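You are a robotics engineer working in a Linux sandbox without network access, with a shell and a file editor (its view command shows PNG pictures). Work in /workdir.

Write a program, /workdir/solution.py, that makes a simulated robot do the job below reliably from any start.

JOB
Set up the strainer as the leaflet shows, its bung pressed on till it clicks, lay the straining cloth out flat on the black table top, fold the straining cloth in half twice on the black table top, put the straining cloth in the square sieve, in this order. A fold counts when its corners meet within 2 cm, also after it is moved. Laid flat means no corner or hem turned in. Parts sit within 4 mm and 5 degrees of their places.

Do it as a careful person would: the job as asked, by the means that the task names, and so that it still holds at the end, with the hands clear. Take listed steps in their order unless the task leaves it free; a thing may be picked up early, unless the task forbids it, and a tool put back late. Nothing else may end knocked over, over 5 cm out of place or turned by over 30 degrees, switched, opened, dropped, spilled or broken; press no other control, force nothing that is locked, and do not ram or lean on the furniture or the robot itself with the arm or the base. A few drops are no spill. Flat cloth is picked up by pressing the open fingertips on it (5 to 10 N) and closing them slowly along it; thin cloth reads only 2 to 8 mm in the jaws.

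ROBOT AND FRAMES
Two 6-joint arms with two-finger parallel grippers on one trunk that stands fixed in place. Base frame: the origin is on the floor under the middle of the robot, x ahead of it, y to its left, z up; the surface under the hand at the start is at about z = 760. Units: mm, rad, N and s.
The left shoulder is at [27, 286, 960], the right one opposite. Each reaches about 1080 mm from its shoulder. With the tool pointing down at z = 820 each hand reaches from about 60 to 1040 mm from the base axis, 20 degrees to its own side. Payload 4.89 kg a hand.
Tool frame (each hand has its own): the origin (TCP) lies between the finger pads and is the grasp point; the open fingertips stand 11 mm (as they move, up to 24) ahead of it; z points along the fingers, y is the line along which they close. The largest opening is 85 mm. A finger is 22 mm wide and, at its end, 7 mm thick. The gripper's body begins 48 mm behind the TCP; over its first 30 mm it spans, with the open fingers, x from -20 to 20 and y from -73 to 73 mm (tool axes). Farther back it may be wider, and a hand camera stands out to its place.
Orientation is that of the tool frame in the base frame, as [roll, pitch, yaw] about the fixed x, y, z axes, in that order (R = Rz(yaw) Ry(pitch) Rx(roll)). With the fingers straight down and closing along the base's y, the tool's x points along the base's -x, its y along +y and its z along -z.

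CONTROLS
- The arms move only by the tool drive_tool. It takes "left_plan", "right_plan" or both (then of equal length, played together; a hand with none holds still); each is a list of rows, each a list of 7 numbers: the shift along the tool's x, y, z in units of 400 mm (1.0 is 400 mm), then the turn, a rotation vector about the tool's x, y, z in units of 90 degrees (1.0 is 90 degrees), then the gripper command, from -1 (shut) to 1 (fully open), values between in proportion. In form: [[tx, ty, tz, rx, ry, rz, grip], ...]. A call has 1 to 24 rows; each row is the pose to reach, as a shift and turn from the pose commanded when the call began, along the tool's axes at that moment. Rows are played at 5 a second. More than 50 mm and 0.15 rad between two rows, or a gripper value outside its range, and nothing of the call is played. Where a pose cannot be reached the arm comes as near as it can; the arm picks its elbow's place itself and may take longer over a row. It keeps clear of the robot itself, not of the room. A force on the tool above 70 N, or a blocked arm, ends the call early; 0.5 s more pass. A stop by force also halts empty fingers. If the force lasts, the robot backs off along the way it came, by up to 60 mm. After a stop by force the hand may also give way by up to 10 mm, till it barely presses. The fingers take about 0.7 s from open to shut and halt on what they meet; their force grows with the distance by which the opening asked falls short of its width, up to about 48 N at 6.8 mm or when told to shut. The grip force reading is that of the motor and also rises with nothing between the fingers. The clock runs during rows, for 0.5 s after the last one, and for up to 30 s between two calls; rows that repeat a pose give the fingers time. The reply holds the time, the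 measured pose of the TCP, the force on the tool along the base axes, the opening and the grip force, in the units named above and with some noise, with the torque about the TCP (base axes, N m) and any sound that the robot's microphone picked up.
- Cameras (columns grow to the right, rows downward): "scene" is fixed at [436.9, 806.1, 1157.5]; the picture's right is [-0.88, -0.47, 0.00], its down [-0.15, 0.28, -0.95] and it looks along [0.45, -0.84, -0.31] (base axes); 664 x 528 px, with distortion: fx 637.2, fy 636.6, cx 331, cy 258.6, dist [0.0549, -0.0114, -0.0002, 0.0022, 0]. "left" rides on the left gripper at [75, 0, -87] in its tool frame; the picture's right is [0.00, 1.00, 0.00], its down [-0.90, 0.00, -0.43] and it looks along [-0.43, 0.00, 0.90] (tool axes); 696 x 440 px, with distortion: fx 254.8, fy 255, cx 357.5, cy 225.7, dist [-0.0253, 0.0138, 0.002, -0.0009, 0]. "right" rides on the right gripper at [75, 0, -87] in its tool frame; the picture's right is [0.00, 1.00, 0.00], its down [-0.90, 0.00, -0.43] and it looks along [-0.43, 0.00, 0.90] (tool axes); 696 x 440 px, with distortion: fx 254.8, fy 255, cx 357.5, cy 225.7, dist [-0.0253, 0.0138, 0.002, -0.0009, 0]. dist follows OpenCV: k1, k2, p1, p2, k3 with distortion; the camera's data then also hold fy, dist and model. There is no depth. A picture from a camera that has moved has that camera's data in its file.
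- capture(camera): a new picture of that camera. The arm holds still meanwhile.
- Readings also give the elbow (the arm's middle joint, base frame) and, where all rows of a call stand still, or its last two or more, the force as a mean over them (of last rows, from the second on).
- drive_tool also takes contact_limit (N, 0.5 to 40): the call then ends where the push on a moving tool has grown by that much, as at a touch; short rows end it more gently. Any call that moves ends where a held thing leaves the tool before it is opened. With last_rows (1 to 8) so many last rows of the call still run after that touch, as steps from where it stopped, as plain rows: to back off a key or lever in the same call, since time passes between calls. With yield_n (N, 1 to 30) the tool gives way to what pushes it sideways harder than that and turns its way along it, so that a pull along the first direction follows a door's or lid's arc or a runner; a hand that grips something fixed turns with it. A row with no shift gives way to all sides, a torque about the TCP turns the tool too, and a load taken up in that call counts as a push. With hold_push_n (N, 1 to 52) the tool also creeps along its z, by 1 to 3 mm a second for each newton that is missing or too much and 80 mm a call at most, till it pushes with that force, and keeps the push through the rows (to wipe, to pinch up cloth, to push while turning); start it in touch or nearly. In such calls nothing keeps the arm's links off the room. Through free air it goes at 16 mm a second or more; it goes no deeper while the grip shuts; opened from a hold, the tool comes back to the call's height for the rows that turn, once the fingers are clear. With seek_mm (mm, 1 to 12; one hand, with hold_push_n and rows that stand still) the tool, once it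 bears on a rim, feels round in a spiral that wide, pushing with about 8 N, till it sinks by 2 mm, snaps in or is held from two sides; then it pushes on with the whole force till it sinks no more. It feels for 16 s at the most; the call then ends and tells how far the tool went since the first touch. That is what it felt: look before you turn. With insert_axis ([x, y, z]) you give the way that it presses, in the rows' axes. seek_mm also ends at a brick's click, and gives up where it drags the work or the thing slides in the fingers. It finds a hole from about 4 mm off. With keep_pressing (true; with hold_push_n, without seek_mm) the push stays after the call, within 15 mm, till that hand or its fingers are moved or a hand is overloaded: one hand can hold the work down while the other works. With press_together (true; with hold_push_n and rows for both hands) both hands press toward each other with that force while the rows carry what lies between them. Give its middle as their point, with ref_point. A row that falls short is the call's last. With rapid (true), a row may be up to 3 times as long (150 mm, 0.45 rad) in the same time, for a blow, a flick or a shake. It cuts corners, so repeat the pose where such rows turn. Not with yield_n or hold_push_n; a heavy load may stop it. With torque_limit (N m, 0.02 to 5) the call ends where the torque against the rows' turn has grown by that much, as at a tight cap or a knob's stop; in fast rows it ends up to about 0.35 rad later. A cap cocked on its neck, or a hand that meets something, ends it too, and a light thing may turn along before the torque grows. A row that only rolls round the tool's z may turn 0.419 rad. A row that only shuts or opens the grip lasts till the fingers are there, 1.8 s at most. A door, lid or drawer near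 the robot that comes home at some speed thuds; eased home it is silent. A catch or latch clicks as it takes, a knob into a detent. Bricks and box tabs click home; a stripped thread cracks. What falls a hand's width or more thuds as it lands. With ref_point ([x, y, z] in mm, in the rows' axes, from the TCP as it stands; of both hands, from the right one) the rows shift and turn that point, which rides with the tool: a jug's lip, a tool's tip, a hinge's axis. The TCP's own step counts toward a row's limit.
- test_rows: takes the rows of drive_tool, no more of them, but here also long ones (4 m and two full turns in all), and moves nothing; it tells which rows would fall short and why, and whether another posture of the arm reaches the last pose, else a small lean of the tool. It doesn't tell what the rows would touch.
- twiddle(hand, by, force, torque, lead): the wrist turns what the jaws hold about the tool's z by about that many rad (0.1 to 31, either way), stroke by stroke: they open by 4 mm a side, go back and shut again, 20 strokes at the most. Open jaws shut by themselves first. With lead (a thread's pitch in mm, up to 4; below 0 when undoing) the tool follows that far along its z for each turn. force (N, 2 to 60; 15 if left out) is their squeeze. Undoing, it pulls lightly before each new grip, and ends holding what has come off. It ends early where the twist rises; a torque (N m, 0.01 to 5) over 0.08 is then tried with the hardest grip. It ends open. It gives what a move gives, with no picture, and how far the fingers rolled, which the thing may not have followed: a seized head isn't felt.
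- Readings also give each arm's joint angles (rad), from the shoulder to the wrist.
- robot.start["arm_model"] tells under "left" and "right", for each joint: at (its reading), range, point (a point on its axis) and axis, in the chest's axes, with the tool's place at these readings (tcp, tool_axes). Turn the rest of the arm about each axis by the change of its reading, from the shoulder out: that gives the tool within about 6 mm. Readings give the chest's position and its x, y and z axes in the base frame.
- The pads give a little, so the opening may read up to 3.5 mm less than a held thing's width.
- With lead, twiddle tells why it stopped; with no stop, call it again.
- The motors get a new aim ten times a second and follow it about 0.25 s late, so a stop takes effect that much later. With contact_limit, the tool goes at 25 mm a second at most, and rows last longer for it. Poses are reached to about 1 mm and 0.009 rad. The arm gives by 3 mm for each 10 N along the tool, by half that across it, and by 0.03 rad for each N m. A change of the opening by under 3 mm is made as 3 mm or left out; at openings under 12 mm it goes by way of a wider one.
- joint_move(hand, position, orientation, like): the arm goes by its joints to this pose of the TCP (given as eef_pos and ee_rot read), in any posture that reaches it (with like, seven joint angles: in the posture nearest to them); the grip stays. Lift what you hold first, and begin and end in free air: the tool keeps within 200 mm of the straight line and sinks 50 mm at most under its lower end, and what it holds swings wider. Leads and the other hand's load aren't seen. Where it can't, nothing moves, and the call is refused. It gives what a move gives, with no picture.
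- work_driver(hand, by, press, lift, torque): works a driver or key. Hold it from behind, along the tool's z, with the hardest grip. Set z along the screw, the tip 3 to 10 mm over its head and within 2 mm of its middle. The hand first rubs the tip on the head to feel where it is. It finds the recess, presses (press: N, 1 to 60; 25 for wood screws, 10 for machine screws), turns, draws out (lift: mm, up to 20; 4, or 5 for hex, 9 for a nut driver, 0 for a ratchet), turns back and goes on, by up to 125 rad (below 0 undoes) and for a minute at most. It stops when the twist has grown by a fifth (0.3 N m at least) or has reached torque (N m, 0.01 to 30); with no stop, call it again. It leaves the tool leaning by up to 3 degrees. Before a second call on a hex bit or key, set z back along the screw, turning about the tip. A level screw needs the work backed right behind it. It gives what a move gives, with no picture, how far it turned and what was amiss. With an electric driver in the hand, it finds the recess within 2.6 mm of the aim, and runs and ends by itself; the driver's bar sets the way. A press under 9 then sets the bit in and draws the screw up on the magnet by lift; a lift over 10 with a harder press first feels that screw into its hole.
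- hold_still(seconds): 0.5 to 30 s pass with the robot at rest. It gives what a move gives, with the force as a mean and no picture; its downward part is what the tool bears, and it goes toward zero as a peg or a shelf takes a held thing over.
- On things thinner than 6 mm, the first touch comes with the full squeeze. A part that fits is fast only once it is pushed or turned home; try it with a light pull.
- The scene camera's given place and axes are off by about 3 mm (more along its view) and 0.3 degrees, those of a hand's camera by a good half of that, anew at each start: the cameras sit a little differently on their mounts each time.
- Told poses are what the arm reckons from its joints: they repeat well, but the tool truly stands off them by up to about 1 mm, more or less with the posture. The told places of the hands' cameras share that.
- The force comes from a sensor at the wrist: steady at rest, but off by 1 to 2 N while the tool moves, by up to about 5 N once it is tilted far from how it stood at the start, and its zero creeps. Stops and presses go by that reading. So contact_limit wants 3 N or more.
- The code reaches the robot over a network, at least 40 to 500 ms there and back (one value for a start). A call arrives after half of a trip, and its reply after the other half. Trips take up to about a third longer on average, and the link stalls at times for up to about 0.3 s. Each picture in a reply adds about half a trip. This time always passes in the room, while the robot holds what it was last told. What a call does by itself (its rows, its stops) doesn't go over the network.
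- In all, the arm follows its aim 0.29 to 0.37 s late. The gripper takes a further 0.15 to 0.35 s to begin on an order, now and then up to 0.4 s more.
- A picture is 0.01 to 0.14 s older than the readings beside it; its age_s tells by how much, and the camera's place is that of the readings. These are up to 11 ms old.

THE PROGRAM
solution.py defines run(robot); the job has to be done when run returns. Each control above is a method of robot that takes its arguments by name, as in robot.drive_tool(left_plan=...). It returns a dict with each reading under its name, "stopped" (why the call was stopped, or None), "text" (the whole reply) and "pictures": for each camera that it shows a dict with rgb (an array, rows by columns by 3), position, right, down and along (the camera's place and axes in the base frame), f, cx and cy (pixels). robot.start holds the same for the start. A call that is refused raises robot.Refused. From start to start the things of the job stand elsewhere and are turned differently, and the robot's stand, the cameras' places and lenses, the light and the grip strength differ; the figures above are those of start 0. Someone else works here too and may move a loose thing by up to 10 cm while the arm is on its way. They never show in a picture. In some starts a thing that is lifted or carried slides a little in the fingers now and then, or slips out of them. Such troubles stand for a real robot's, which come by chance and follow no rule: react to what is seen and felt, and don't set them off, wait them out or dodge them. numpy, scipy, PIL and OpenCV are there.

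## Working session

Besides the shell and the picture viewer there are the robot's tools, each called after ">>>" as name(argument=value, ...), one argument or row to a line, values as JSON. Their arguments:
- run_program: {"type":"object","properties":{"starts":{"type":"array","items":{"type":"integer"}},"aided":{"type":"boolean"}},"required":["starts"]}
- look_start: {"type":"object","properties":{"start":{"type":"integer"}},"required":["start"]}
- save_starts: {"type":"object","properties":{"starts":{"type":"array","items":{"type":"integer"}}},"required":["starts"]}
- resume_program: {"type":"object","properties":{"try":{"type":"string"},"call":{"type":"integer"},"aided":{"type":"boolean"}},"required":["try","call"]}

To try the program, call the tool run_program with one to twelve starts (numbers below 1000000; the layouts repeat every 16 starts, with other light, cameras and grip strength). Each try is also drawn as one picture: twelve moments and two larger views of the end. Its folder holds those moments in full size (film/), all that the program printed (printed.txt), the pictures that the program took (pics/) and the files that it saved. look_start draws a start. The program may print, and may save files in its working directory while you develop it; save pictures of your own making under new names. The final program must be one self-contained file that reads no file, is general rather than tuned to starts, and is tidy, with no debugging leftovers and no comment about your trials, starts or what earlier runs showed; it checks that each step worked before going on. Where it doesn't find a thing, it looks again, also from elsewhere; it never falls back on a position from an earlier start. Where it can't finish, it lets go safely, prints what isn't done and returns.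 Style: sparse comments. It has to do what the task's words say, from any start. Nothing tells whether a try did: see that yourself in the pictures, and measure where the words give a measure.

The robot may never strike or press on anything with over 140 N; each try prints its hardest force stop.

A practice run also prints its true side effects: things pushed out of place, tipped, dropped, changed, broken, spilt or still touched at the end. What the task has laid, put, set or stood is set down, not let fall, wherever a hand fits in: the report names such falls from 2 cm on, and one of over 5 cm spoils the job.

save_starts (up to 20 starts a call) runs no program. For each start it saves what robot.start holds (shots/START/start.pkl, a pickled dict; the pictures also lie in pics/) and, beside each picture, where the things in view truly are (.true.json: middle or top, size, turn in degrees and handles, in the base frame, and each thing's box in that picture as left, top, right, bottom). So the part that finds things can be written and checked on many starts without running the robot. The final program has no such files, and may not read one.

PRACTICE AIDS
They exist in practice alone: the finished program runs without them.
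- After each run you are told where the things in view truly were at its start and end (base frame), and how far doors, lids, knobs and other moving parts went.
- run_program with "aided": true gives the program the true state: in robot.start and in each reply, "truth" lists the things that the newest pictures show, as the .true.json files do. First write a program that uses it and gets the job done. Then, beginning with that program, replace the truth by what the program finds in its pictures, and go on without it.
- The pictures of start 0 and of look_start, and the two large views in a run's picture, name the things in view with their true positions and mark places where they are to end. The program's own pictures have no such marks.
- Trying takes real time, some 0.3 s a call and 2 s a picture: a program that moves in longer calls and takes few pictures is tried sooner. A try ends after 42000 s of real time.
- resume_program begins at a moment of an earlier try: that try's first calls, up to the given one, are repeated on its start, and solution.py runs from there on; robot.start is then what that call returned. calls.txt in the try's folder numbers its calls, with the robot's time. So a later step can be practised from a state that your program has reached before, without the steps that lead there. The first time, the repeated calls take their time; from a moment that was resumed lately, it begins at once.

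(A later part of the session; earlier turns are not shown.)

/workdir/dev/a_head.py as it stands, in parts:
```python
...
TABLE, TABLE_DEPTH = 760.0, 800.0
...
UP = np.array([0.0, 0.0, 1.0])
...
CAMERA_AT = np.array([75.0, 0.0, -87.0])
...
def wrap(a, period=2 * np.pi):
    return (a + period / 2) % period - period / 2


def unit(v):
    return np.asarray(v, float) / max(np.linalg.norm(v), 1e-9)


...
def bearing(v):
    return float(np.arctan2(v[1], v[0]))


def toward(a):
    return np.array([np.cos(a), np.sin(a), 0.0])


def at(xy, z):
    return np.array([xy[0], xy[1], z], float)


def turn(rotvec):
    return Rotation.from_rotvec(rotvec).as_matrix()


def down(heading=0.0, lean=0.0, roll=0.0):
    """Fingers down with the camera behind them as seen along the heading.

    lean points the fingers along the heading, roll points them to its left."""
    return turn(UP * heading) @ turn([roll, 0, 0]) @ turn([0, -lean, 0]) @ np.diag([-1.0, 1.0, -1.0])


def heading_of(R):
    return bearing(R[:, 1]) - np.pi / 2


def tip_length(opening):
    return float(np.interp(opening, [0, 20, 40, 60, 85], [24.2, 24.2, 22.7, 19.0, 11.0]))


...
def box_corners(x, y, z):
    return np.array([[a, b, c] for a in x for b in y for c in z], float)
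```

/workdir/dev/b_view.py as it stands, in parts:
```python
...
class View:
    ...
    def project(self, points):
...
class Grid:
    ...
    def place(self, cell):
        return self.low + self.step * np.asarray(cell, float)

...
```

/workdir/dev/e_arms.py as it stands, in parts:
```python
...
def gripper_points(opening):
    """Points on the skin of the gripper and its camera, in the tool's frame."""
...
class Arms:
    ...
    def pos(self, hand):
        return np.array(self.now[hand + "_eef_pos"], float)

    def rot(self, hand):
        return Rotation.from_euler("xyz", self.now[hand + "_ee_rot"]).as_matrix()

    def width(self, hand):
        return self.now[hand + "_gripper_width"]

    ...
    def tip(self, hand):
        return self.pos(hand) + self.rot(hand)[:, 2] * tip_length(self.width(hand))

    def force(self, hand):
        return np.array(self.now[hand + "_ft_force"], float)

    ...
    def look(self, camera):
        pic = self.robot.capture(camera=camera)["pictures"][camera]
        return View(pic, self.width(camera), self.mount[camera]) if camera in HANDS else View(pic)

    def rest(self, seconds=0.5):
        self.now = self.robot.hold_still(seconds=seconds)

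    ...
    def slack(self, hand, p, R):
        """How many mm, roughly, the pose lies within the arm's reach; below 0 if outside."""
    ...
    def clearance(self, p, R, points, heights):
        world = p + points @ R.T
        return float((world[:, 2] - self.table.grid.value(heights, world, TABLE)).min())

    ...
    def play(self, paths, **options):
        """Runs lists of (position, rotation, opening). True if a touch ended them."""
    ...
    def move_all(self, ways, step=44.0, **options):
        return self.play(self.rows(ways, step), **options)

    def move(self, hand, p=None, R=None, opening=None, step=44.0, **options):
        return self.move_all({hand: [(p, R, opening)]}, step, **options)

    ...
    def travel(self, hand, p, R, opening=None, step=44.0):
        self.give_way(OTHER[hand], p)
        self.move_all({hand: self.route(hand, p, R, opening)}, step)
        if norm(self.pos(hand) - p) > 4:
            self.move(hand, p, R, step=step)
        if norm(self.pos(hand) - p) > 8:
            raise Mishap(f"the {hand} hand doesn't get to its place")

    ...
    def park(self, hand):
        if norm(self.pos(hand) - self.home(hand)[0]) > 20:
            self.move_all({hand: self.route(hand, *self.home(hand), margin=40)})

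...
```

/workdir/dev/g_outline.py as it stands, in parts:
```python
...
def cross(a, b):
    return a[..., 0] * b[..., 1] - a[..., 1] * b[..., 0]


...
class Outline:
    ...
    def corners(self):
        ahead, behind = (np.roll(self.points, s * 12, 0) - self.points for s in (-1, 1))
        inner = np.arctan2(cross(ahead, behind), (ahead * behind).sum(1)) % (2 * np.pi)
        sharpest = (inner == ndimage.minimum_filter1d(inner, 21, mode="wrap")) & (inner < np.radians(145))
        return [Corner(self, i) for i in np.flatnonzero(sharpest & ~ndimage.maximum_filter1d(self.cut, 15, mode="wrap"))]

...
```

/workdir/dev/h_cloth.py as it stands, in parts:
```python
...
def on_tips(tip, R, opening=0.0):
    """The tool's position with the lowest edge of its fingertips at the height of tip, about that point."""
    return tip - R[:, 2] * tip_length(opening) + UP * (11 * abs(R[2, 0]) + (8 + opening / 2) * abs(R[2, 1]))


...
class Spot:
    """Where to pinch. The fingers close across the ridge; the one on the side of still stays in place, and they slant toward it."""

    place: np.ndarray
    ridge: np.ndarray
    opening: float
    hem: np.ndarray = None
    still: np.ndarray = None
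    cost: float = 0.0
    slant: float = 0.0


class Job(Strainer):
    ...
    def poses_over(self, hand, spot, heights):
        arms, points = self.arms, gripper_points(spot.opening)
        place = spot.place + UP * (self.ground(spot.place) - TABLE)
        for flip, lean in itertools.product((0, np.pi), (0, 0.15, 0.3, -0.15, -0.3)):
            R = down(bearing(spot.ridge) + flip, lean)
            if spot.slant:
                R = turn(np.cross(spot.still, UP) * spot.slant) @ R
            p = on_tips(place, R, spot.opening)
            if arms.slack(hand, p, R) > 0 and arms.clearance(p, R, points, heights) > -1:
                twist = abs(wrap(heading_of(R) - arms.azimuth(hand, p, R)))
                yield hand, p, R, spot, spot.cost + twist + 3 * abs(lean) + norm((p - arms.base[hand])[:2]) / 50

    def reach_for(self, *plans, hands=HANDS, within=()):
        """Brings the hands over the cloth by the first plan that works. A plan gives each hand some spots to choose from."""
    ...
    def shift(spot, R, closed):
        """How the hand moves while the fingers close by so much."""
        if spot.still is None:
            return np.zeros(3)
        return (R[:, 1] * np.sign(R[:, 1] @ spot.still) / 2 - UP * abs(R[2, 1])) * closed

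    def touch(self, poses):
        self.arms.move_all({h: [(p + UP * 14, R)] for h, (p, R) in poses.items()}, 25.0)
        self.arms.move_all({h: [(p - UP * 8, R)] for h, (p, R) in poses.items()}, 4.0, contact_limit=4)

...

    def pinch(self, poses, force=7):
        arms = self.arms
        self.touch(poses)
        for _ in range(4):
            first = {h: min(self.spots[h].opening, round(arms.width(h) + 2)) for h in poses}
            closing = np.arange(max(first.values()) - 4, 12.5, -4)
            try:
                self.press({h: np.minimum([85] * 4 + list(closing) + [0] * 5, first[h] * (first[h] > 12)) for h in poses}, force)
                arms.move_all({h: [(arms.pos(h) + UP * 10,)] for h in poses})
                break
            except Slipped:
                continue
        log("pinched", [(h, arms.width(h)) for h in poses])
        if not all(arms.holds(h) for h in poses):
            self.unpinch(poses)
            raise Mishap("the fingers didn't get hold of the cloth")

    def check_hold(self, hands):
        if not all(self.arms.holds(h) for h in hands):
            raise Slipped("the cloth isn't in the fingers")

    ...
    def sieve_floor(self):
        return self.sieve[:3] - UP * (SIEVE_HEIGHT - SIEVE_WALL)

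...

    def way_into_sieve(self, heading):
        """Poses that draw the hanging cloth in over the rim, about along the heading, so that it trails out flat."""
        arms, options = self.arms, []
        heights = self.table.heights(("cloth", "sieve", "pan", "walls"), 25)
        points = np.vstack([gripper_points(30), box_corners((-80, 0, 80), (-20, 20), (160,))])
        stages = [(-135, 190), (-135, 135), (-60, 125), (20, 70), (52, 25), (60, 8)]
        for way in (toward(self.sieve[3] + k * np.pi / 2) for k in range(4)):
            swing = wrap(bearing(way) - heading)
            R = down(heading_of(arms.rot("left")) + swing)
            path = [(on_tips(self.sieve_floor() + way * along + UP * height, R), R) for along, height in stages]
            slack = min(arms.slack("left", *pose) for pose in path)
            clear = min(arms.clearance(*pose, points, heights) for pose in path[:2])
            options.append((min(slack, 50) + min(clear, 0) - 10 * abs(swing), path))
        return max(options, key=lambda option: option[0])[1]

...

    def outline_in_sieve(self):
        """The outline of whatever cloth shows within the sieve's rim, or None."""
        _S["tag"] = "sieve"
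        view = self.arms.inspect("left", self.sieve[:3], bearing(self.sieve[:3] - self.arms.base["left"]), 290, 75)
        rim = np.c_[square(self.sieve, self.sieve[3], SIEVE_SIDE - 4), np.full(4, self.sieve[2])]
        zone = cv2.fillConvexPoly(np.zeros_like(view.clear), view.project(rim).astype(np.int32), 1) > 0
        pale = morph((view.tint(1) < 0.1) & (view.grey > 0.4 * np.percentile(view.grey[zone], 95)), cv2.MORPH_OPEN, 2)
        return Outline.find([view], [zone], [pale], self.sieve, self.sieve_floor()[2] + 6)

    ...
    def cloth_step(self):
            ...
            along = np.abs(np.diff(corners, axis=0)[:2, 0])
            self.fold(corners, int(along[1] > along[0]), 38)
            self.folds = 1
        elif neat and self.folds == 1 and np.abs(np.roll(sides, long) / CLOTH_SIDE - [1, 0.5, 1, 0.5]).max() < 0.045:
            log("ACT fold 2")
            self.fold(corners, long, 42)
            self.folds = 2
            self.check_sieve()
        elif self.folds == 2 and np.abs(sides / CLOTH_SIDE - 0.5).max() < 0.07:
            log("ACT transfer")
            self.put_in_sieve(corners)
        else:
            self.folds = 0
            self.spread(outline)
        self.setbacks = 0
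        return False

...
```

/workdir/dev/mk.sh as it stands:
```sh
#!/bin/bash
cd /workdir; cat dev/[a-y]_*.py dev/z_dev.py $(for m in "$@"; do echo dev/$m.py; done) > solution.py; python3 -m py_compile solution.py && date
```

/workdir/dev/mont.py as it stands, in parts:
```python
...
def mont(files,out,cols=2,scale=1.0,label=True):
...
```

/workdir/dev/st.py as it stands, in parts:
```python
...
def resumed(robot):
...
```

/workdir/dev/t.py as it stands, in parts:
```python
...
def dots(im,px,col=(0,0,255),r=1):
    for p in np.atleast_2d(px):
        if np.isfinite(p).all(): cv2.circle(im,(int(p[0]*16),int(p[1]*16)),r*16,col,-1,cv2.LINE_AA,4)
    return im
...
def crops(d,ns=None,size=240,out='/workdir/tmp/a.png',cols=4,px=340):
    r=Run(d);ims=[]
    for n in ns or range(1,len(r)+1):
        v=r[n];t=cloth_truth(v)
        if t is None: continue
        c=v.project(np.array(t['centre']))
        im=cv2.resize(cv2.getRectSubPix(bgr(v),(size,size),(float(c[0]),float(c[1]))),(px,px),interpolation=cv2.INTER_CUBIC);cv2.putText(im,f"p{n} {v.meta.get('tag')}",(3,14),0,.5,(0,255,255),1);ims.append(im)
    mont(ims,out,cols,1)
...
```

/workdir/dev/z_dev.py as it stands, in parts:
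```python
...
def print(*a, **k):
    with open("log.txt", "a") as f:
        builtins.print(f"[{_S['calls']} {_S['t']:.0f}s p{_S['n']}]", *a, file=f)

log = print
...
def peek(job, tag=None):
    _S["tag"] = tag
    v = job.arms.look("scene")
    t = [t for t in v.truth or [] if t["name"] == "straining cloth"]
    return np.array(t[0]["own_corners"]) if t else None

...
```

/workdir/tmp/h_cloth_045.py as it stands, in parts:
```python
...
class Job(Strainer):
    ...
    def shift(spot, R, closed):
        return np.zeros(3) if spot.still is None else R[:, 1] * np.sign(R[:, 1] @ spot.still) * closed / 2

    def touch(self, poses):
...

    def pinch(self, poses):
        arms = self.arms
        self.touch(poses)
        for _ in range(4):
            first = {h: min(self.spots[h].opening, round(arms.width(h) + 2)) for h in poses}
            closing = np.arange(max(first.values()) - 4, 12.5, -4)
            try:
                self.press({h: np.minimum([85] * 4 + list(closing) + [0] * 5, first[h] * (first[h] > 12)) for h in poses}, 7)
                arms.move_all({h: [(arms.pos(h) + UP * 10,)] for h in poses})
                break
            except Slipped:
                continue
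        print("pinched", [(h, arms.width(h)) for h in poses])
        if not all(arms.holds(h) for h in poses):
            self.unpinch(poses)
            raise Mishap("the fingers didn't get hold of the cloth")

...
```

>>> resume_program(
  try="043_start9",
  call=303,
  aided=true,
)

```text
start 9: the program ran to its end; ended at 726 s after 84 calls; force stops 0; side effects: none; picture: runs/055_start9/film.png
truly, at the start (base frame, mm): straining pan middle [709.0, 381.0, 790.0], turned 85.0 degrees; support bar middle [436.0, -344.0, 781.0], turned -92.0 degrees; support bar middle [481.0, -345.0, 781.0], turned -92.0 degrees; support bar middle [527.0, -347.0, 781.0], turned -92.0 degrees; square sieve middle [721.0, -437.0, 786.0], turned -57.0 degrees; drain bung middle [530.0, 333.0, 772.0], turned -34.0 degrees; straining cloth middle [670.0, -17.0, 781.0], its own corners [[660.0, -47.0, 767.0], [764.0, -8.0, 774.0], [735.0, 29.0, 761.0], [525.0, -21.0, 761.0]], 28% lying open; black table top top [625.0, 50.0, 760.0], turned 0.0 degrees; square sieve top [721.0, -437.0, 772.0], turned -57.0 degrees; sieve board middle [603.0, -349.0, 768.0], turned -92.0 degrees; aluminium guide bar middle [650.0, 580.0, 769.0], turned -2.0 degrees; strainer leaflet middle [916.0, -45.0, 893.0], turned -89.0 degrees
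truly, at the end (base frame, mm): straining pan middle [709.0, 381.0, 790.0], turned 85.0 degrees; support bar middle [780.0, 375.0, 803.0], turned -95.0 degrees; support bar middle [710.0, 381.0, 803.0], turned -95.0 degrees; support bar middle [640.0, 386.0, 803.0], turned -95.0 degrees; square sieve middle [709.0, 380.0, 827.0], turned -95.0 degrees; straining cloth middle [498.0, 48.0, 765.0], its own corners [[573.0, -29.0, 761.0], [560.0, -33.0, 761.0], [527.0, -56.0, 767.0], [573.0, -24.0, 763.0]], 28% lying open; black table top top [625.0, 50.0, 760.0], turned 0.0 degrees; square sieve top [709.0, 380.0, 813.0], turned 85.0 degrees; sieve board middle [603.0, -349.0, 768.0], turned -92.0 degrees
```

```bash
cd /workdir; d=$(ls runs | tail -1); grep -v truth runs/$d/log.txt | cut -c1-170
```

```text
[3 572s p2] VARIANT {'drop': 3.5, 'w0': 40} [440.32  59.14 760.  ] [159.94 162.23 159.71 159.55]
[7 585s p2] level [470.91  59.4  761.6 ] [-0.1  0.6  6. ]
[10 591s p2] level [410.19  58.9  759.5 ] [-1.8  1.6  5.7]
[14 598s p2] h 2.950897837075445 [-1.   1.3  5.9] -0.04116114414770431
[16 602s p3] shut 2.8 [[-11, -5, 0], [-15, -12, 7], [-1, 3, 2]] [609. -14. 761.] gap 21
[18 604s p4] up 2.8 [[-11, -4, 0], [-15, -11, 9], [-1, 4, 2]] [583. -11. 761.] gap 22
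[22 611s p5] released 29.4 [[-11, -5, 0], [-14, -13, 7], [-1, 3, 2]] [596.  -9. 761.] gap 21
[25 615s p7] VARIANT {'drop': 3.5, 'w0': 30} [426.06  62.74 760.  ] [164.85 167.75 163.18 148.12]
[30 627s p7] h 3.3716424511653713 [-1.9  1.6  8.1] -0.10033322916616627
[32 630s p8] shut 0.0 [[-11, -5, 0], [-16, -13, 6], [-1, 4, 2]] [599. -12. 761.] gap 23
[34 633s p9] up 0.0 [[-11, -4, 0], [-16, -13, 7], [-1, 4, 2]] [599. -12. 761.] gap 23
[38 640s p10] released 30.1 [[-11, -5, 0], [-16, -13, 7], [-1, 4, 2]] [599. -12. 761.] gap 23
[41 644s p12] VARIANT {'drop': 2.5, 'w0': 36} [430.25  65.54 760.  ] [164.45 167.96 162.34 152.15]
[46 657s p12] h 2.1847835717713906 [-1.8  1.8  8.6] -0.06367434530501324
[48 660s p13] shut 0.0 [[-11, -5, 0], [-38, -29, 5], [0, 4, 2]] [610. -16. 761.] gap 50
[49 662s p13]    >> stopped in row 3 (left hand): the held thing left the tool; the commanded pose is now the measured one
[49 662s p13] MISHAP stopped in row 3 (left hand): the held thing left the tool; the commanded pose is now the measured one
[52 666s p14] released 30.1 [[-11, -5, 0], [-38, -29, 5], [0, 4, 2]] [610. -16. 761.] gap 50
[55 670s p16] VARIANT {'drop': 4.5, 'w0': 36} [441.77  65.46 760.  ] [177.64 141.63 162.   148.23]
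[60 683s p16] h 3.906115989851287 [-2.2  1.4  8.6] -0.1806410592237459
[62 686s p17] shut 1.6 [[-11, -5, 0], [-52, -36, 4], [0, 5, 2]] [621. -15. 761.] gap 66
[64 689s p18] up 1.6 [[-11, -5, 0], [-51, -32, 10], [0, 5, 2]] [602. -17. 761.] gap 64
[68 696s p19] released 29.4 [[-11, -5, 0], [-51, -31, 4], [0, 4, 2]] [590. -23. 761.] gap 62
[71 700s p21] VARIANT {'drop': 3.5, 'w0': 36} [426.78  63.3  760.  ] [174.61 137.73 157.16 151.1 ]
[76 712s p21] h 2.9396468100158017 [-1.7  1.4  8.2] -0.18430104049281582
[78 716s p22] shut 2.8 [[-11, -5, 0], [-49, -31, 4], [0, 4, 2]] [594. -23. 761.] gap 60
[80 719s p23] up 2.8 [[-11, -4, 0], [-47, -27, 8], [0, 4, 2]] [567. -25. 761.] gap 57
[84 726s p24] released 30.1 [[-13, -4, 0], [-46, -27, 6], [0, 5, 2]] [573. -29. 761.] gap 56
```

```bash
cd /workdir
cat > dev/x.py <<'E'
def main(robot):
    job = resumed(robot); a = job.arms
    job.cloth = np.array([520.0, 60.0, TABLE])
    a.park("right")
    edge = np.array([440.0, 60, TABLE])
    for cam, heading, lean in ((edge + [-110, 0, 75], 0.0, 0.75), (edge + [-120, 0, 140], 0.0, 0.3), (edge + [0, 190, 60], -np.pi / 2, 0.85)):
        R = down(heading, lean); p = cam - R @ CAMERA_AT
        low = (p + gripper_points(85) @ R.T)[:, 2].min(); print(low)
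        p[2] += max(0, TABLE + 28 - low)
        try:
            a.travel("left", p, R, 85.0); a.look("left")
        except Mishap as m: print(m)
E
dev/mk.sh stdata x
```

```text
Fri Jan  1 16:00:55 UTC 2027
```

>>> resume_program(
  try="043_start9",
  call=303,
  aided=true,
)

```text
start 9: the program ran to its end; ended at 583 s after 7 calls; force stops 0; side effects: none; picture: runs/056_start9/film.png
truly, at the start (base frame, mm): straining pan middle [709.0, 381.0, 790.0], turned 85.0 degrees; support bar middle [436.0, -344.0, 781.0], turned -92.0 degrees; support bar middle [481.0, -345.0, 781.0], turned -92.0 degrees; support bar middle [527.0, -347.0, 781.0], turned -92.0 degrees; square sieve middle [721.0, -437.0, 786.0], turned -57.0 degrees; drain bung middle [530.0, 333.0, 772.0], turned -34.0 degrees; straining cloth middle [670.0, -17.0, 781.0], its own corners [[660.0, -47.0, 767.0], [764.0, -8.0, 774.0], [735.0, 29.0, 761.0], [525.0, -21.0, 761.0]], 28% lying open; black table top top [625.0, 50.0, 760.0], turned 0.0 degrees; square sieve top [721.0, -437.0, 772.0], turned -57.0 degrees; sieve board middle [603.0, -349.0, 768.0], turned -92.0 degrees; aluminium guide bar middle [650.0, 580.0, 769.0], turned -2.0 degrees; strainer leaflet middle [916.0, -45.0, 893.0], turned -89.0 degrees
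truly, at the end (base frame, mm): straining pan middle [709.0, 381.0, 790.0], turned 85.0 degrees; support bar middle [780.0, 375.0, 803.0], turned -95.0 degrees; support bar middle [710.0, 381.0, 803.0], turned -95.0 degrees; support bar middle [640.0, 386.0, 803.0], turned -95.0 degrees; square sieve middle [709.0, 380.0, 827.0], turned -95.0 degrees; straining cloth middle [523.0, 58.0, 763.0], its own corners [[601.0, -14.0, 761.0], [591.0, -18.0, 761.0], [599.0, -18.0, 770.0], [601.0, -10.0, 763.0]], 27% lying open; black table top top [625.0, 50.0, 760.0], turned 0.0 degrees; square sieve top [709.0, 380.0, 813.0], turned 85.0 degrees; sieve board middle [603.0, -349.0, 768.0], turned -92.0 degrees
```

```bash
cd /workdir; d=$(ls runs | tail -1); grep -v truth runs/$d/log.txt | cut -c1-170; dev/py <<E
r=Run('$d');ims=[]
for n in range(1,len(r)+1):
    v=r[n];c=v.project(np.array([450,60,765.]));print(v.pos)
    k=2.0;im=cv2.resize(cv2.getRectSubPix(bgr(v),(340,170),(float(c[0]),float(c[1]))),None,fx=k,fy=k,interpolation=cv2.INTER_CUBIC)
    for y in (-20,20,60,100,140):
        for z in (0,10,20): dots(im,(v.project(np.array([440,y,760.+z]))-c+[169.5,84.5])*k,(0,0,255),1)
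    ims.append(im)
mont(ims,'/workdir/tmp/a.png',2,1)
E
```

```text
[1 574s p0] 806.919371491859
[3 577s p1] 825.2903172920163
[5 579s p2] 792.8208034934985
[328.37  57.44 836.86]
[318.71  60.04 900.64]
[438.35 250.53 819.99]
```

View /workdir/tmp/a.png

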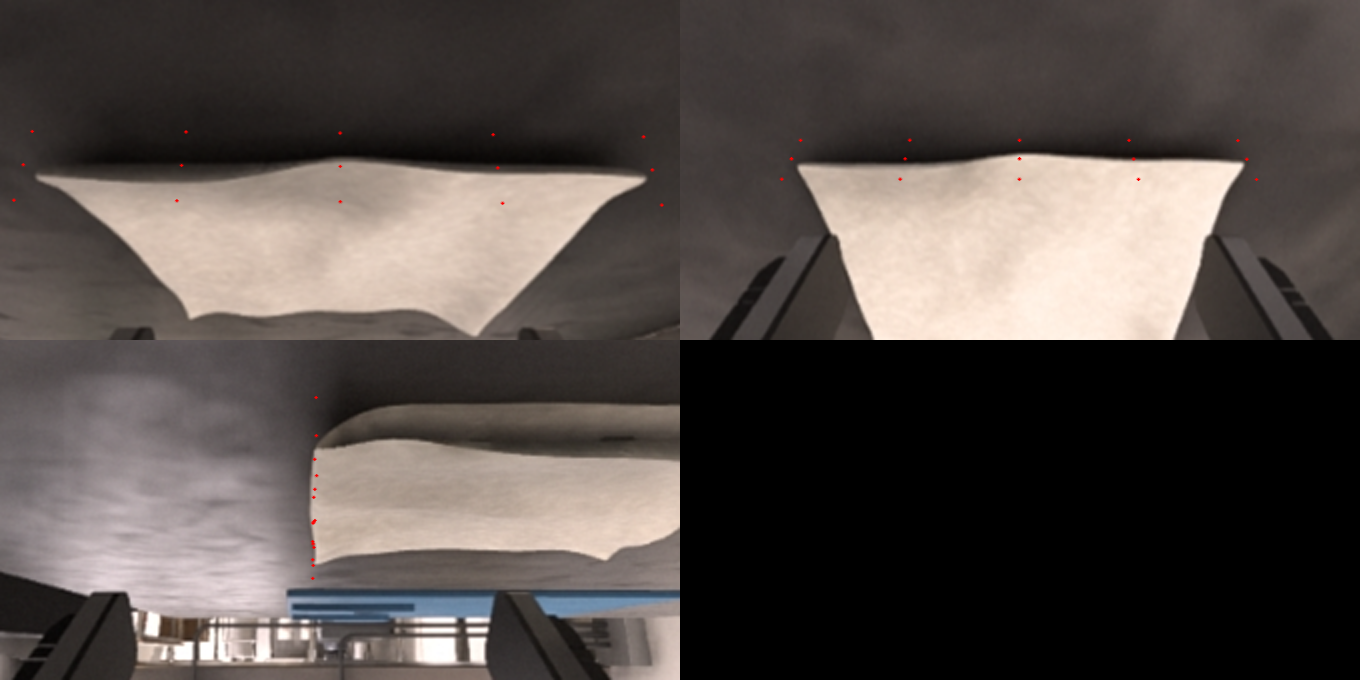

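```bash
cd /workdir
cat > dev/x.py <<'E'
VARIANTS = [dict(th=0.9, w0=26, push=14), dict(th=0.9, w0=26, push=18), dict(th=0.7, w0=26, push=14), dict(th=0.9, w0=26, push=14)]
def SCOOP(job, a, edge, ridge, inward, rep, n, th, w0, push):
    R = turn(np.cross(inward, UP) * th) @ down(bearing(ridge))
    y = R[:, 1] * np.sign(R[:, 1] @ inward)
    def pose(x, h):
        return edge + inward * x + UP * (h + 7 * np.sin(th)) + y * w0 / 2 - R[:, 2] * tip_length(w0)
    print("slack", a.slack("left", pose(0, 0), R))
    a.travel("left", pose(-14, 45), R, w0); a.move("left", pose(-14, 12), step=15.0)
    a.move("left", pose(-14, -6), step=3.0, contact_limit=4)
    h = a.pos("left")[2] - pose(0, 0)[2]; print("h", h, a.force("left"))
    a.move("left", pose(push, h + 0.6), step=4.0); rep("pushed"); rep("pushed", "left")
    a.play({"left": [(a.pos("left") + inward * k * 0.5, R, w) for k, w in enumerate((20, 14, 0, 0, 0))]})
E
dev/mk.sh stdata m17 x
```

```text
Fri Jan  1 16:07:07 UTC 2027
```

>>> resume_program(
  try="043_start9",
  call=303,
  aided=true,
)

```text
start 9: the program ran to its end; ended at 691 s after 72 calls; force stops 0; side effects: none; picture: runs/057_start9/film.png
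truly, at the start (base frame, mm): straining pan middle [709.0, 381.0, 790.0], turned 85.0 degrees; support bar middle [436.0, -344.0, 781.0], turned -92.0 degrees; support bar middle [481.0, -345.0, 781.0], turned -92.0 degrees; support bar middle [527.0, -347.0, 781.0], turned -92.0 degrees; square sieve middle [721.0, -437.0, 786.0], turned -57.0 degrees; drain bung middle [530.0, 333.0, 772.0], turned -34.0 degrees; straining cloth middle [670.0, -17.0, 781.0], its own corners [[660.0, -47.0, 767.0], [764.0, -8.0, 774.0], [735.0, 29.0, 761.0], [525.0, -21.0, 761.0]], 28% lying open; black table top top [625.0, 50.0, 760.0], turned 0.0 degrees; square sieve top [721.0, -437.0, 772.0], turned -57.0 degrees; sieve board middle [603.0, -349.0, 768.0], turned -92.0 degrees; aluminium guide bar middle [650.0, 580.0, 769.0], turned -2.0 degrees; strainer leaflet middle [916.0, -45.0, 893.0], turned -89.0 degrees
truly, at the end (base frame, mm): straining pan middle [709.0, 381.0, 790.0], turned 85.0 degrees; support bar middle [780.0, 375.0, 803.0], turned -95.0 degrees; support bar middle [710.0, 381.0, 803.0], turned -95.0 degrees; support bar middle [640.0, 386.0, 803.0], turned -95.0 degrees; square sieve middle [709.0, 380.0, 827.0], turned -95.0 degrees; straining cloth middle [489.0, 76.0, 763.0], its own corners [[568.0, 5.0, 761.0], [557.0, 0.0, 761.0], [571.0, 8.0, 771.0], [567.0, 8.0, 763.0]], 26% lying open; black table top top [625.0, 50.0, 760.0], turned 0.0 degrees; square sieve top [709.0, 380.0, 813.0], turned 85.0 degrees; sieve board middle [603.0, -349.0, 768.0], turned -92.0 degrees
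```

```bash
cd /workdir; d=$(ls runs | tail -1); grep -v truth runs/$d/log.txt | cut -c1-170; dev/py <<E
r=Run('$d');crops('$d',[n+1 for n,m in enumerate(r.meta) if m['tag'] in ('pushed','shut','up') and m['cam']=='scene'],size=130,cols=6,px=230)
E
```

```text
[3 572s p2] VARIANT {'th': 0.9, 'w0': 26, 'push': 14} [440.28  59.18 760.  ] [160.28 162.35 159.86 159.61]
[4 576s p2] slack 121.05641141805404
[7 584s p2] h -0.3297749389779483 [-2.8  1.3  0. ]
[9 586s p3] pushed 26.0 [[-11, -5, 0], [-3, -5, 10], [-1, 3, 1]] [602. -13. 761.] gap 13
[10 586s p4] pushed 26.0 [[-11, -5, 0], [-3, -5, 10], [-1, 3, 1]] [602. -13. 761.] gap 13
[12 589s p5] shut 2.5 [[-10, -5, 0], [-2, -4, 10], [0, 3, 1]] [606. -14. 761.] gap 13
[14 592s p6] up 1.9 [[-11, -5, 0], [-3, -4, 10], [-1, 3, 2]] [590. -10. 761.] gap 13
[18 600s p7] released 30.4 [[-11, -5, 0], [-1, -4, 10], [-1, 3, 1]] [599. -10. 761.] gap 14
[21 604s p9] VARIANT {'th': 0.9, 'w0': 26, 'push': 18} [436.34  62.09 760.  ] [163.01 161.88 161.39 154.12]
[22 608s p9] slack 117.03228669085763
[25 615s p9] h -0.5297749389779938 [-2.8  1.9  0.7]
[27 618s p10] pushed 26.0 [[-10, -5, 0], [-1, -4, 10], [-1, 3, 1]] [600. -10. 761.] gap 13
[28 618s p11] pushed 26.0 [[-10, -5, 0], [-1, -4, 10], [-1, 3, 1]] [600. -10. 761.] gap 13
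[30 620s p12] shut 1.9 [[-11, -5, 0], [-2, -3, 10], [-1, 3, 1]] [606. -11. 761.] gap 14
[32 623s p13] up 1.9 [[-11, -5, 0], [-1, -4, 10], [0, 3, 1]] [584.  -3. 761.] gap 14
[36 630s p14] released 30.1 [[-11, -5, 0], [0, -3, 9], [0, 3, 1]] [590.  -3. 761.] gap 14
[39 633s p16] VARIANT {'th': 0.7, 'w0': 26, 'push': 14} [428.79  70.06 760.  ] [162.74 161.57 162.21 153.15]
[40 637s p16] slack 103.39777916135722
[43 645s p16] h -1.2493556927605596 [-2.1  1.4  0.9]
[45 647s p17] pushed 26.0 [[-11, -5, 0], [0, -3, 10], [0, 3, 1]] [590.  -3. 761.] gap 15
[46 647s p18] pushed 26.0 [[-11, -5, 0], [0, -3, 10], [0, 3, 1]] [590.  -3. 761.] gap 15
[48 650s p19] shut 1.9 [[-11, -5, 0], [0, -3, 10], [0, 3, 1]] [594.  -3. 761.] gap 15
[50 653s p20] up 1.9 [[-11, -5, 0], [0, -2, 10], [0, 3, 1]] [574.   0. 761.] gap 15
[54 660s p21] released 30.1 [[-10, -5, 0], [19, 5, 2], [0, 3, 1]] [567.   5. 761.] gap 31
[57 664s p23] VARIANT {'th': 0.9, 'w0': 26, 'push': 14} [416.87  75.27 760.  ] [174.28 160.73 140.95 156.39]
[58 668s p23] slack 82.91201379561443
[61 676s p23] h -0.22977493897792556 [-2.4  1.4  0.6]
[63 678s p24] pushed 26.4 [[-11, -5, 0], [18, 5, 3], [-1, 3, 1]] [568.   5. 761.] gap 31
[64 678s p25] pushed 26.4 [[-11, -5, 0], [18, 5, 3], [-1, 3, 1]] [568.   5. 761.] gap 31
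[66 682s p26] shut 0.0 [[-11, -5, 0], [19, 5, 3], [-1, 3, 1]] [568.   5. 761.] gap 32
[68 684s p27] up 0.0 [[-11, -5, 0], [12, 5, 8], [-1, 3, 2]] [568.   5. 761.] gap 26
[72 691s p28] released 30.1 [[-11, -5, 0], [3, 3, 10], [-1, 3, 2]] [568.   5. 761.] gap 19
```

View /workdir/tmp/a.png

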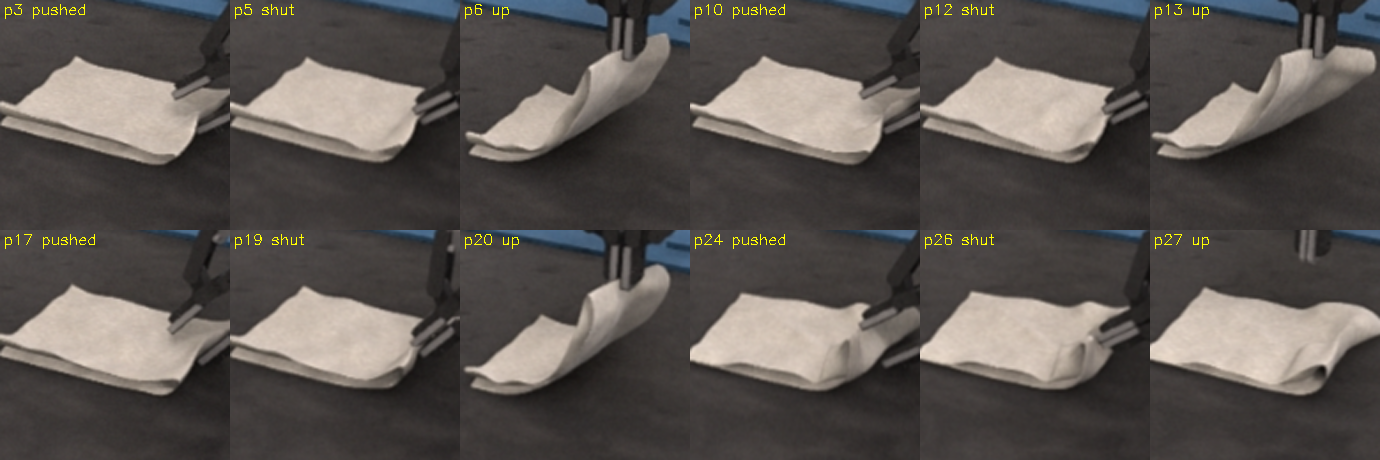

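```bash
cd /workdir
python3 - <<'E'
p='/workdir/dev/h_cloth.py'; s=open(p).read()
def rep(a,b):
    global s
    assert s.count(a)==1,a
    s=s.replace(a,b)
rep('''    """Where to pinch. The fingers close across the ridge; the one on the side of still stays in place, and they slant toward it."""
''','''    """Where to pinch. The fingers close across the ridge, and the one on the side of still stays in place."""
''')
rep('''    slant: float = 0.0
''','''    slant: np.ndarray = (0.0, 0.0, 0.0)
''')
rep('''            R = down(bearing(spot.ridge) + flip, lean)
            if spot.slant:
                R = turn(np.cross(spot.still, UP) * spot.slant) @ R
''','''            R = turn(spot.slant) @ down(bearing(spot.ridge) + flip, lean)
''')
rep('''        if spot.still is None:
            return np.zeros(3)
        return (R[:, 1] * np.sign(R[:, 1] @ spot.still) / 2 - UP * abs(R[2, 1])) * closed
''','''        return np.zeros(3) if spot.still is None else R[:, 1] * np.sign(R[:, 1] @ spot.still) * closed / 2
''')
rep("def pinch(self, poses, force=7):","def pinch(self, poses):"); rep("for h in poses}, force)","for h in poses}, 7)")
a=s.index("    def way_into_sieve"); b=s.index("    def outline_in_sieve")
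s=s[:a]+'''    def scoop(self, place, inward):
        """A fresh fold stands a little off the table. A slanted finger slides under it, and the jaws shut on its faces."""
        arms = self.arms
        ridge = np.cross(inward, UP)
        poses = self.reach_for(*([[Spot(place - inward * 6, ridge, 26, slant=ridge * slant)]] for slant in (0.9, 0.75, 0.6)), hands=["left"])
        self.touch(poses)
        arms.move("left", arms.pos("left") + UP * 0.8 + inward * (30 + 3 * self.setbacks), step=4.0)
        arms.play({"left": [(arms.pos("left") + inward * k / 2, arms.rot("left"), w) for k, w in enumerate((20, 14, 0, 0, 0))]})
        log("pinched", arms.width("left"))
        self.check_hold(["left"])

    def way_into_sieve(self, heading):
        """A direction, near the heading, and poses that draw the hanging cloth in over the rim so that it trails out flat."""
        arms, options = self.arms, []
        heights = self.table.heights(("cloth", "sieve", "pan", "walls"), 25)
        points = np.vstack([gripper_points(30), box_corners((-80, 0, 80), (-20, 20), (165,))])
        stages = [(-135, 205, 0), (-135, 144, 0), (-60, 132, 0), (20, 74, 0), (52, 27, 0.15), (60, 11, 0.2)]
        for way in (toward(self.sieve[3] + k * np.pi / 2) for k in range(4)):
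            swing, path = wrap(bearing(way) - heading), []
            for along, height, slant in stages:
                R = turn(np.cross(UP, way) * slant) @ down(heading_of(arms.rot("left")) + swing)
                path.append((on_tips(self.sieve_floor() + way * along + UP * height, R), R))
            slack = min(arms.slack("left", *pose) for pose in path)
            clear = min(arms.clearance(*pose, points, heights) for pose in path[:2])
            options.append((min(slack, 50) + min(clear, 0) - 10 * abs(swing), way, path))
        return max(options, key=lambda option: option[0])[1:]

    def put_in_sieve(self, corners):
        arms = self.arms
        k = max(range(4), key=lambda k: (corners[k - 1] + corners[k]) @ self.crease[:2])
        along = at(unit(corners[k] - corners[k - 1]), 0)
        inward = np.cross(UP, along)
        arms.park("right")
        self.scoop(at((corners[k - 1] + corners[k]) / 2, TABLE) + along * (0, 10, -10)[self.setbacks % 3], inward)
        peek(self, "scooped")
        self.near_sieve = True
        way, path = self.way_into_sieve(bearing(-inward))
        upright = down(heading_of(arms.rot("left")))
        arms.move("left", on_tips(arms.tip("left") + inward * 100 + UP * 175, upright), upright, step=12.0)
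        peek(self, "lifted")
        arms.move_all({"left": [(at(arms.pos("left"), path[0][0][2]),), path[0]]}, 22.0)
        arms.rest(1.0)
        self.check_hold(["left"])
        arms.move_all({"left": path[1:]}, 10.0)
        self.check_hold(["left"])
        arms.play({"left": [(arms.pos("left") + way * 7, arms.rot("left"), 14.0)] * 3})
        arms.move("left", arms.pos("left") + UP * 80, step=8.0)

'''+s[b:]
rep("elif self.folds == 2 and np.abs(sides","elif self.folds == 2 and self.setbacks < 4 and np.abs(sides")
open(p,'w').write(s)
E
dev/mk.sh stdata m14
```

```text
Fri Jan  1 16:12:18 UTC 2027
```

>>> resume_program(
  try="043_start9",
  call=303,
  aided=true,
)

```text
start 9: the program ran to its end; ended at 628 s after 26 calls; force stops 0; side effects: none; picture: runs/058_start9/film.png
truly, at the start (base frame, mm): straining pan middle [709.0, 381.0, 790.0], turned 85.0 degrees; support bar middle [436.0, -344.0, 781.0], turned -92.0 degrees; support bar middle [481.0, -345.0, 781.0], turned -92.0 degrees; support bar middle [527.0, -347.0, 781.0], turned -92.0 degrees; square sieve middle [721.0, -437.0, 786.0], turned -57.0 degrees; drain bung middle [530.0, 333.0, 772.0], turned -34.0 degrees; straining cloth middle [670.0, -17.0, 781.0], its own corners [[660.0, -47.0, 767.0], [764.0, -8.0, 774.0], [735.0, 29.0, 761.0], [525.0, -21.0, 761.0]], 28% lying open; black table top top [625.0, 50.0, 760.0], turned 0.0 degrees; square sieve top [721.0, -437.0, 772.0], turned -57.0 degrees; sieve board middle [603.0, -349.0, 768.0], turned -92.0 degrees; aluminium guide bar middle [650.0, 580.0, 769.0], turned -2.0 degrees; strainer leaflet middle [916.0, -45.0, 893.0], turned -89.0 degrees
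truly, at the end (base frame, mm): straining pan middle [709.0, 381.0, 790.0], turned 85.0 degrees; support bar middle [780.0, 375.0, 803.0], turned -95.0 degrees; support bar middle [710.0, 381.0, 803.0], turned -95.0 degrees; support bar middle [640.0, 386.0, 803.0], turned -95.0 degrees; square sieve middle [709.0, 380.0, 827.0], turned -95.0 degrees; straining cloth middle [710.0, 381.0, 816.0], its own corners [[782.0, 303.0, 814.0], [773.0, 301.0, 814.0], [782.0, 300.0, 823.0], [780.0, 306.0, 816.0]], 26% lying open; black table top top [625.0, 50.0, 760.0], turned 0.0 degrees; square sieve top [709.0, 380.0, 813.0], turned 85.0 degrees; sieve board middle [603.0, -349.0, 768.0], turned -92.0 degrees; aluminium guide bar middle [650.0, 580.0, 769.0], turned -2.0 degrees
```

```bash
cd /workdir; d=$(ls runs | tail -1); tail -n +8 runs/$d/log.txt | cut -c1-200
```

```text
[8 583s p4] ACT transfer
[10 587s p4] plan [0] [('left', array([435.,  59.]), 0.0)]
[15 600s p4] pinched 2.5
[16 600s p5]    truth [[607, -14, 761], [597, -19, 761], [605, -18, 771], [607, -11, 762]] 785.0 0.25 [11 12 11  3]
[18 604s p6]    truth [[563, -4, 795], [554, 1, 800], [591, -8, 802], [576, -1, 799]] 963.0 0.07 [11 38 16 13]
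[26 628s p7]    truth [[782, 303, 814], [773, 301, 814], [782, 300, 823], [780, 306, 816]] 828.0 0.26 [ 9 12  9  4]
[26 628s p7] in sieve [160.22 162.03] 1.0214089701261648 0.0 (array([2.89, 2.16, 0.99, 1.64]), 4.256235671424743)
```

```bash
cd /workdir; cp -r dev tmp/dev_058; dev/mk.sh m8
```

```text
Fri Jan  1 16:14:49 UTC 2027
```

>>> run_program(
  starts=[32,34,37,44,46,47],
  aided=true,
)

```text
start 32: the program ran to its end; ended at 1124 s after 504 calls; force stops 0; side effects: none; picture: runs/059_start32/film.png
truly, at the start (base frame, mm): straining pan middle [820.0, 320.0, 790.0], turned 2.0 degrees; support bar middle [642.0, -408.0, 781.0], turned -94.0 degrees; support bar middle [688.0, -412.0, 781.0], turned -94.0 degrees; support bar middle [734.0, -415.0, 781.0], turned -94.0 degrees; square sieve middle [981.0, -441.0, 786.0], turned -36.0 degrees; drain bung middle [611.0, 17.0, 772.0], turned -37.0 degrees; straining cloth middle [704.0, -49.0, 781.0], its own corners [[677.0, -96.0, 761.0], [776.0, -86.0, 761.0], [753.0, -32.0, 826.0], [560.0, -20.0, 761.0]], 21% lying open; black table top top [775.0, 0.0, 760.0], turned 0.0 degrees; square sieve top [981.0, -441.0, 772.0], turned -36.0 degrees
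truly, at the end (base frame, mm): straining pan middle [820.0, 319.0, 790.0], turned 2.0 degrees; support bar middle [822.0, 248.0, 803.0], turned -178.0 degrees; support bar middle [819.0, 319.0, 803.0], turned -178.0 degrees; support bar middle [817.0, 389.0, 803.0], turned -178.0 degrees; square sieve middle [821.0, 318.0, 827.0], turned 92.0 degrees; straining cloth middle [474.0, 7.0, 770.0], its own corners [[528.0, 54.0, 761.0], [413.0, 158.0, 763.0], [467.0, -119.0, 770.0], [468.0, -103.0, 760.0]], 41% lying open; black table top top [775.0, 0.0, 760.0], turned 0.0 degrees; square sieve top [821.0, 318.0, 813.0], turned 2.0 degrees

start 34: the program ran to its end; ended at 1162 s after 519 calls; force stops 0; side effects: none; picture: runs/059_start34/film.png
truly, at the start (base frame, mm): straining pan middle [644.0, 215.0, 790.0], turned -148.0 degrees; support bar middle [463.0, -385.0, 781.0], turned -103.0 degrees; support bar middle [507.0, -395.0, 781.0], turned -103.0 degrees; support bar middle [552.0, -406.0, 781.0], turned -103.0 degrees; square sieve middle [790.0, -474.0, 786.0], turned -160.0 degrees; drain bung middle [479.0, -12.0, 772.0], turned 13.0 degrees; straining cloth middle [682.0, -127.0, 779.0], its own corners [[639.0, -157.0, 761.0], [704.0, -183.0, 761.0], [796.0, -110.0, 761.0], [562.0, -32.0, 761.0]], 35% lying open; black table top top [675.0, -50.0, 760.0], turned 0.0 degrees; square sieve top [790.0, -474.0, 772.0], turned -160.0 degrees; sieve board middle [626.0, -423.0, 768.0], turned -103.0 degrees; aluminium guide bar middle [700.0, 480.0, 769.0], turned -2.0 degrees
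truly, at the end (base frame, mm): straining pan middle [644.0, 215.0, 790.0], turned -148.0 degrees; support bar middle [681.0, 157.0, 803.0], turned -148.0 degrees; support bar middle [645.0, 215.0, 803.0], turned -148.0 degrees; support bar middle [607.0, 275.0, 803.0], turned -149.0 degrees; square sieve middle [645.0, 215.0, 827.0], turned -149.0 degrees; straining cloth middle [406.0, -95.0, 762.0], its own corners [[258.0, 67.0, 761.0], [278.0, -241.0, 764.0], [550.0, -257.0, 764.0], [564.0, 56.0, 761.0]], 92% lying open; black table top top [675.0, -50.0, 760.0], turned 0.0 degrees; square sieve top [645.0, 215.0, 813.0], turned -149.0 degrees; sieve board middle [626.0, -424.0, 768.0], turned -103.0 degrees

start 37: the program ran to its end; ended at 1102 s after 557 calls; force stops 0; side effects: none; picture: runs/059_start37/film.png
truly, at the start (base frame, mm): straining pan middle [739.0, 355.0, 790.0], turned -43.0 degrees; support bar middle [519.0, -435.0, 781.0], turned -74.0 degrees; support bar middle [563.0, -423.0, 781.0], turned -74.0 degrees; support bar middle [608.0, -410.0, 781.0], turned -74.0 degrees; square sieve middle [842.0, -354.0, 786.0], turned -122.0 degrees; drain bung middle [936.0, 157.0, 772.0], turned -37.0 degrees; straining cloth middle [765.0, -47.0, 778.0], its own corners [[754.0, -77.0, 761.0], [856.0, -104.0, 765.0], [773.0, 38.0, 761.0], [611.0, -46.0, 761.0]], 34% lying open; black table top top [775.0, 50.0, 760.0], turned 0.0 degrees; square sieve top [842.0, -354.0, 772.0], turned -122.0 degrees; sieve board middle [681.0, -390.0, 768.0], turned -74.0 degrees; aluminium guide bar middle [800.0, 580.0, 769.0], turned -2.0 degrees
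truly, at the end (base frame, mm): straining pan middle [739.0, 355.0, 790.0], turned -43.0 degrees; support bar middle [692.0, 305.0, 803.0], turned -43.0 degrees; support bar middle [739.0, 356.0, 803.0], turned -43.0 degrees; support bar middle [787.0, 407.0, 803.0], turned -43.0 degrees; square sieve middle [739.0, 356.0, 827.0], turned -43.0 degrees; straining cloth middle [620.0, -9.0, 763.0], its own corners [[439.0, 89.0, 761.0], [572.0, -124.0, 760.0], [633.0, -98.0, 761.0], [717.0, 161.0, 770.0]], 75% lying open; black table top top [775.0, 50.0, 760.0], turned 0.0 degrees; square sieve top [739.0, 356.0, 813.0], turned -43.0 degrees; strainer leaflet middle [1074.0, 68.0, 893.0], turned -91.0 degrees

start 44: the program ran to its end; ended at 910 s after 450 calls; force stops 0; side effects: none; picture: runs/059_start44/film.png
truly, at the start (base frame, mm): straining pan middle [727.0, 451.0, 790.0], turned 103.0 degrees; support bar middle [528.0, -228.0, 781.0], turned -103.0 degrees; support bar middle [572.0, -239.0, 781.0], turned -103.0 degrees; support bar middle [617.0, -250.0, 781.0], turned -103.0 degrees; square sieve middle [807.0, -313.0, 786.0], turned 33.0 degrees; drain bung middle [527.0, 192.0, 772.0], turned -175.0 degrees; straining cloth middle [718.0, 46.0, 780.0], its own corners [[692.0, 30.0, 761.0], [756.0, -39.0, 761.0], [773.0, 38.0, 816.0], [611.0, 144.0, 761.0]], 23% lying open; black table top top [725.0, 100.0, 760.0], turned 0.0 degrees; square sieve top [807.0, -313.0, 772.0], turned 33.0 degrees; sieve board middle [691.0, -268.0, 768.0], turned -103.0 degrees
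truly, at the end (base frame, mm): straining pan middle [727.0, 451.0, 790.0], turned 103.0 degrees; support bar middle [660.0, 437.0, 803.0], turned -77.0 degrees; support bar middle [728.0, 451.0, 803.0], turned -77.0 degrees; support bar middle [796.0, 467.0, 803.0], turned -78.0 degrees; square sieve middle [728.0, 451.0, 827.0], turned 12.0 degrees; straining cloth middle [505.0, 86.0, 762.0], its own corners [[344.0, 213.0, 761.0], [359.0, -68.0, 768.0], [669.0, -68.0, 762.0], [636.0, 229.0, 761.0]], 96% lying open; black table top top [725.0, 100.0, 760.0], turned 0.0 degrees; square sieve top [728.0, 451.0, 813.0], turned 102.0 degrees; sieve board middle [691.0, -268.0, 768.0], turned -103.0 degrees; strainer leaflet middle [1027.0, 112.0, 893.0], turned -89.0 degrees

start 46: the program ran to its end; ended at 1215 s after 533 calls; force stops 0; side effects: none; picture: runs/059_start46/film.png
truly, at the start (base frame, mm): straining pan middle [761.0, 275.0, 790.0], turned -25.0 degrees; support bar middle [647.0, -467.0, 781.0], turned -83.0 degrees; support bar middle [692.0, -462.0, 781.0], turned -83.0 degrees; support bar middle [738.0, -457.0, 781.0], turned -83.0 degrees; square sieve middle [923.0, -453.0, 786.0], turned -20.0 degrees; drain bung middle [536.0, 3.0, 772.0], turned 159.0 degrees; straining cloth middle [807.0, -68.0, 777.0], its own corners [[798.0, -100.0, 761.0], [885.0, -118.0, 761.0], [905.0, -25.0, 761.0], [662.0, -38.0, 761.0]], 32% lying open; black table top top [775.0, -50.0, 760.0], turned 0.0 degrees; square sieve top [923.0, -453.0, 772.0], turned -20.0 degrees; aluminium guide bar middle [800.0, 480.0, 769.0], turned -2.0 degrees; sieve board middle [813.0, -448.0, 768.0], turned -83.0 degrees
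truly, at the end (base frame, mm): straining pan middle [761.0, 275.0, 790.0], turned -25.0 degrees; support bar middle [731.0, 212.0, 803.0], turned 155.0 degrees; support bar middle [761.0, 274.0, 803.0], turned -25.0 degrees; support bar middle [790.0, 338.0, 803.0], turned -25.0 degrees; square sieve middle [762.0, 275.0, 827.0], turned -25.0 degrees; straining cloth middle [514.0, -45.0, 765.0], its own corners [[394.0, 124.0, 761.0], [395.0, -177.0, 764.0], [640.0, -212.0, 766.0], [642.0, 92.0, 761.0]], 80% lying open; black table top top [775.0, -50.0, 760.0], turned 0.0 degrees; square sieve top [762.0, 275.0, 813.0], turned -25.0 degrees

start 47: the program ran to its end; ended at 1127 s after 480 calls; force stops 0; side effects: none; picture: runs/059_start47/film.png
truly, at the start (base frame, mm): straining pan middle [678.0, 359.0, 790.0], turned 85.0 degrees; support bar middle [358.0, -166.0, 781.0], turned -95.0 degrees; support bar middle [404.0, -170.0, 781.0], turned -95.0 degrees; support bar middle [450.0, -175.0, 781.0], turned -95.0 degrees; square sieve middle [673.0, -222.0, 786.0], turned -9.0 degrees; drain bung middle [418.0, 138.0, 772.0], turned 112.0 degrees; straining cloth middle [678.0, 65.0, 781.0], its own corners [[641.0, 51.0, 761.0], [699.0, -25.0, 760.0], [730.0, 62.0, 802.0], [581.0, 173.0, 761.0]], 21% lying open; black table top top [625.0, 100.0, 760.0], turned 0.0 degrees; square sieve top [673.0, -222.0, 772.0], turned -9.0 degrees; sieve board middle [525.0, -182.0, 768.0], turned -95.0 degrees
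truly, at the end (base frame, mm): straining pan middle [678.0, 359.0, 790.0], turned 85.0 degrees; support bar middle [748.0, 353.0, 803.0], turned -95.0 degrees; support bar middle [678.0, 359.0, 803.0], turned -95.0 degrees; support bar middle [608.0, 364.0, 803.0], turned -95.0 degrees; square sieve middle [678.0, 358.0, 827.0], turned -5.0 degrees; straining cloth middle [405.0, 112.0, 763.0], its own corners [[561.0, 247.0, 763.0], [279.0, 250.0, 761.0], [234.0, -21.0, 764.0], [525.0, -41.0, 760.0]], 92% lying open; square sieve top [678.0, 358.0, 813.0], turned 85.0 degrees; sieve board middle [526.0, -187.0, 768.0], turned -95.0 degrees; strainer leaflet middle [920.0, 94.0, 893.0], turned -92.0 degrees; aluminium guide bar middle [650.0, 630.0, 769.0], turned -2.0 degrees
RuntimeError: dev cap
```

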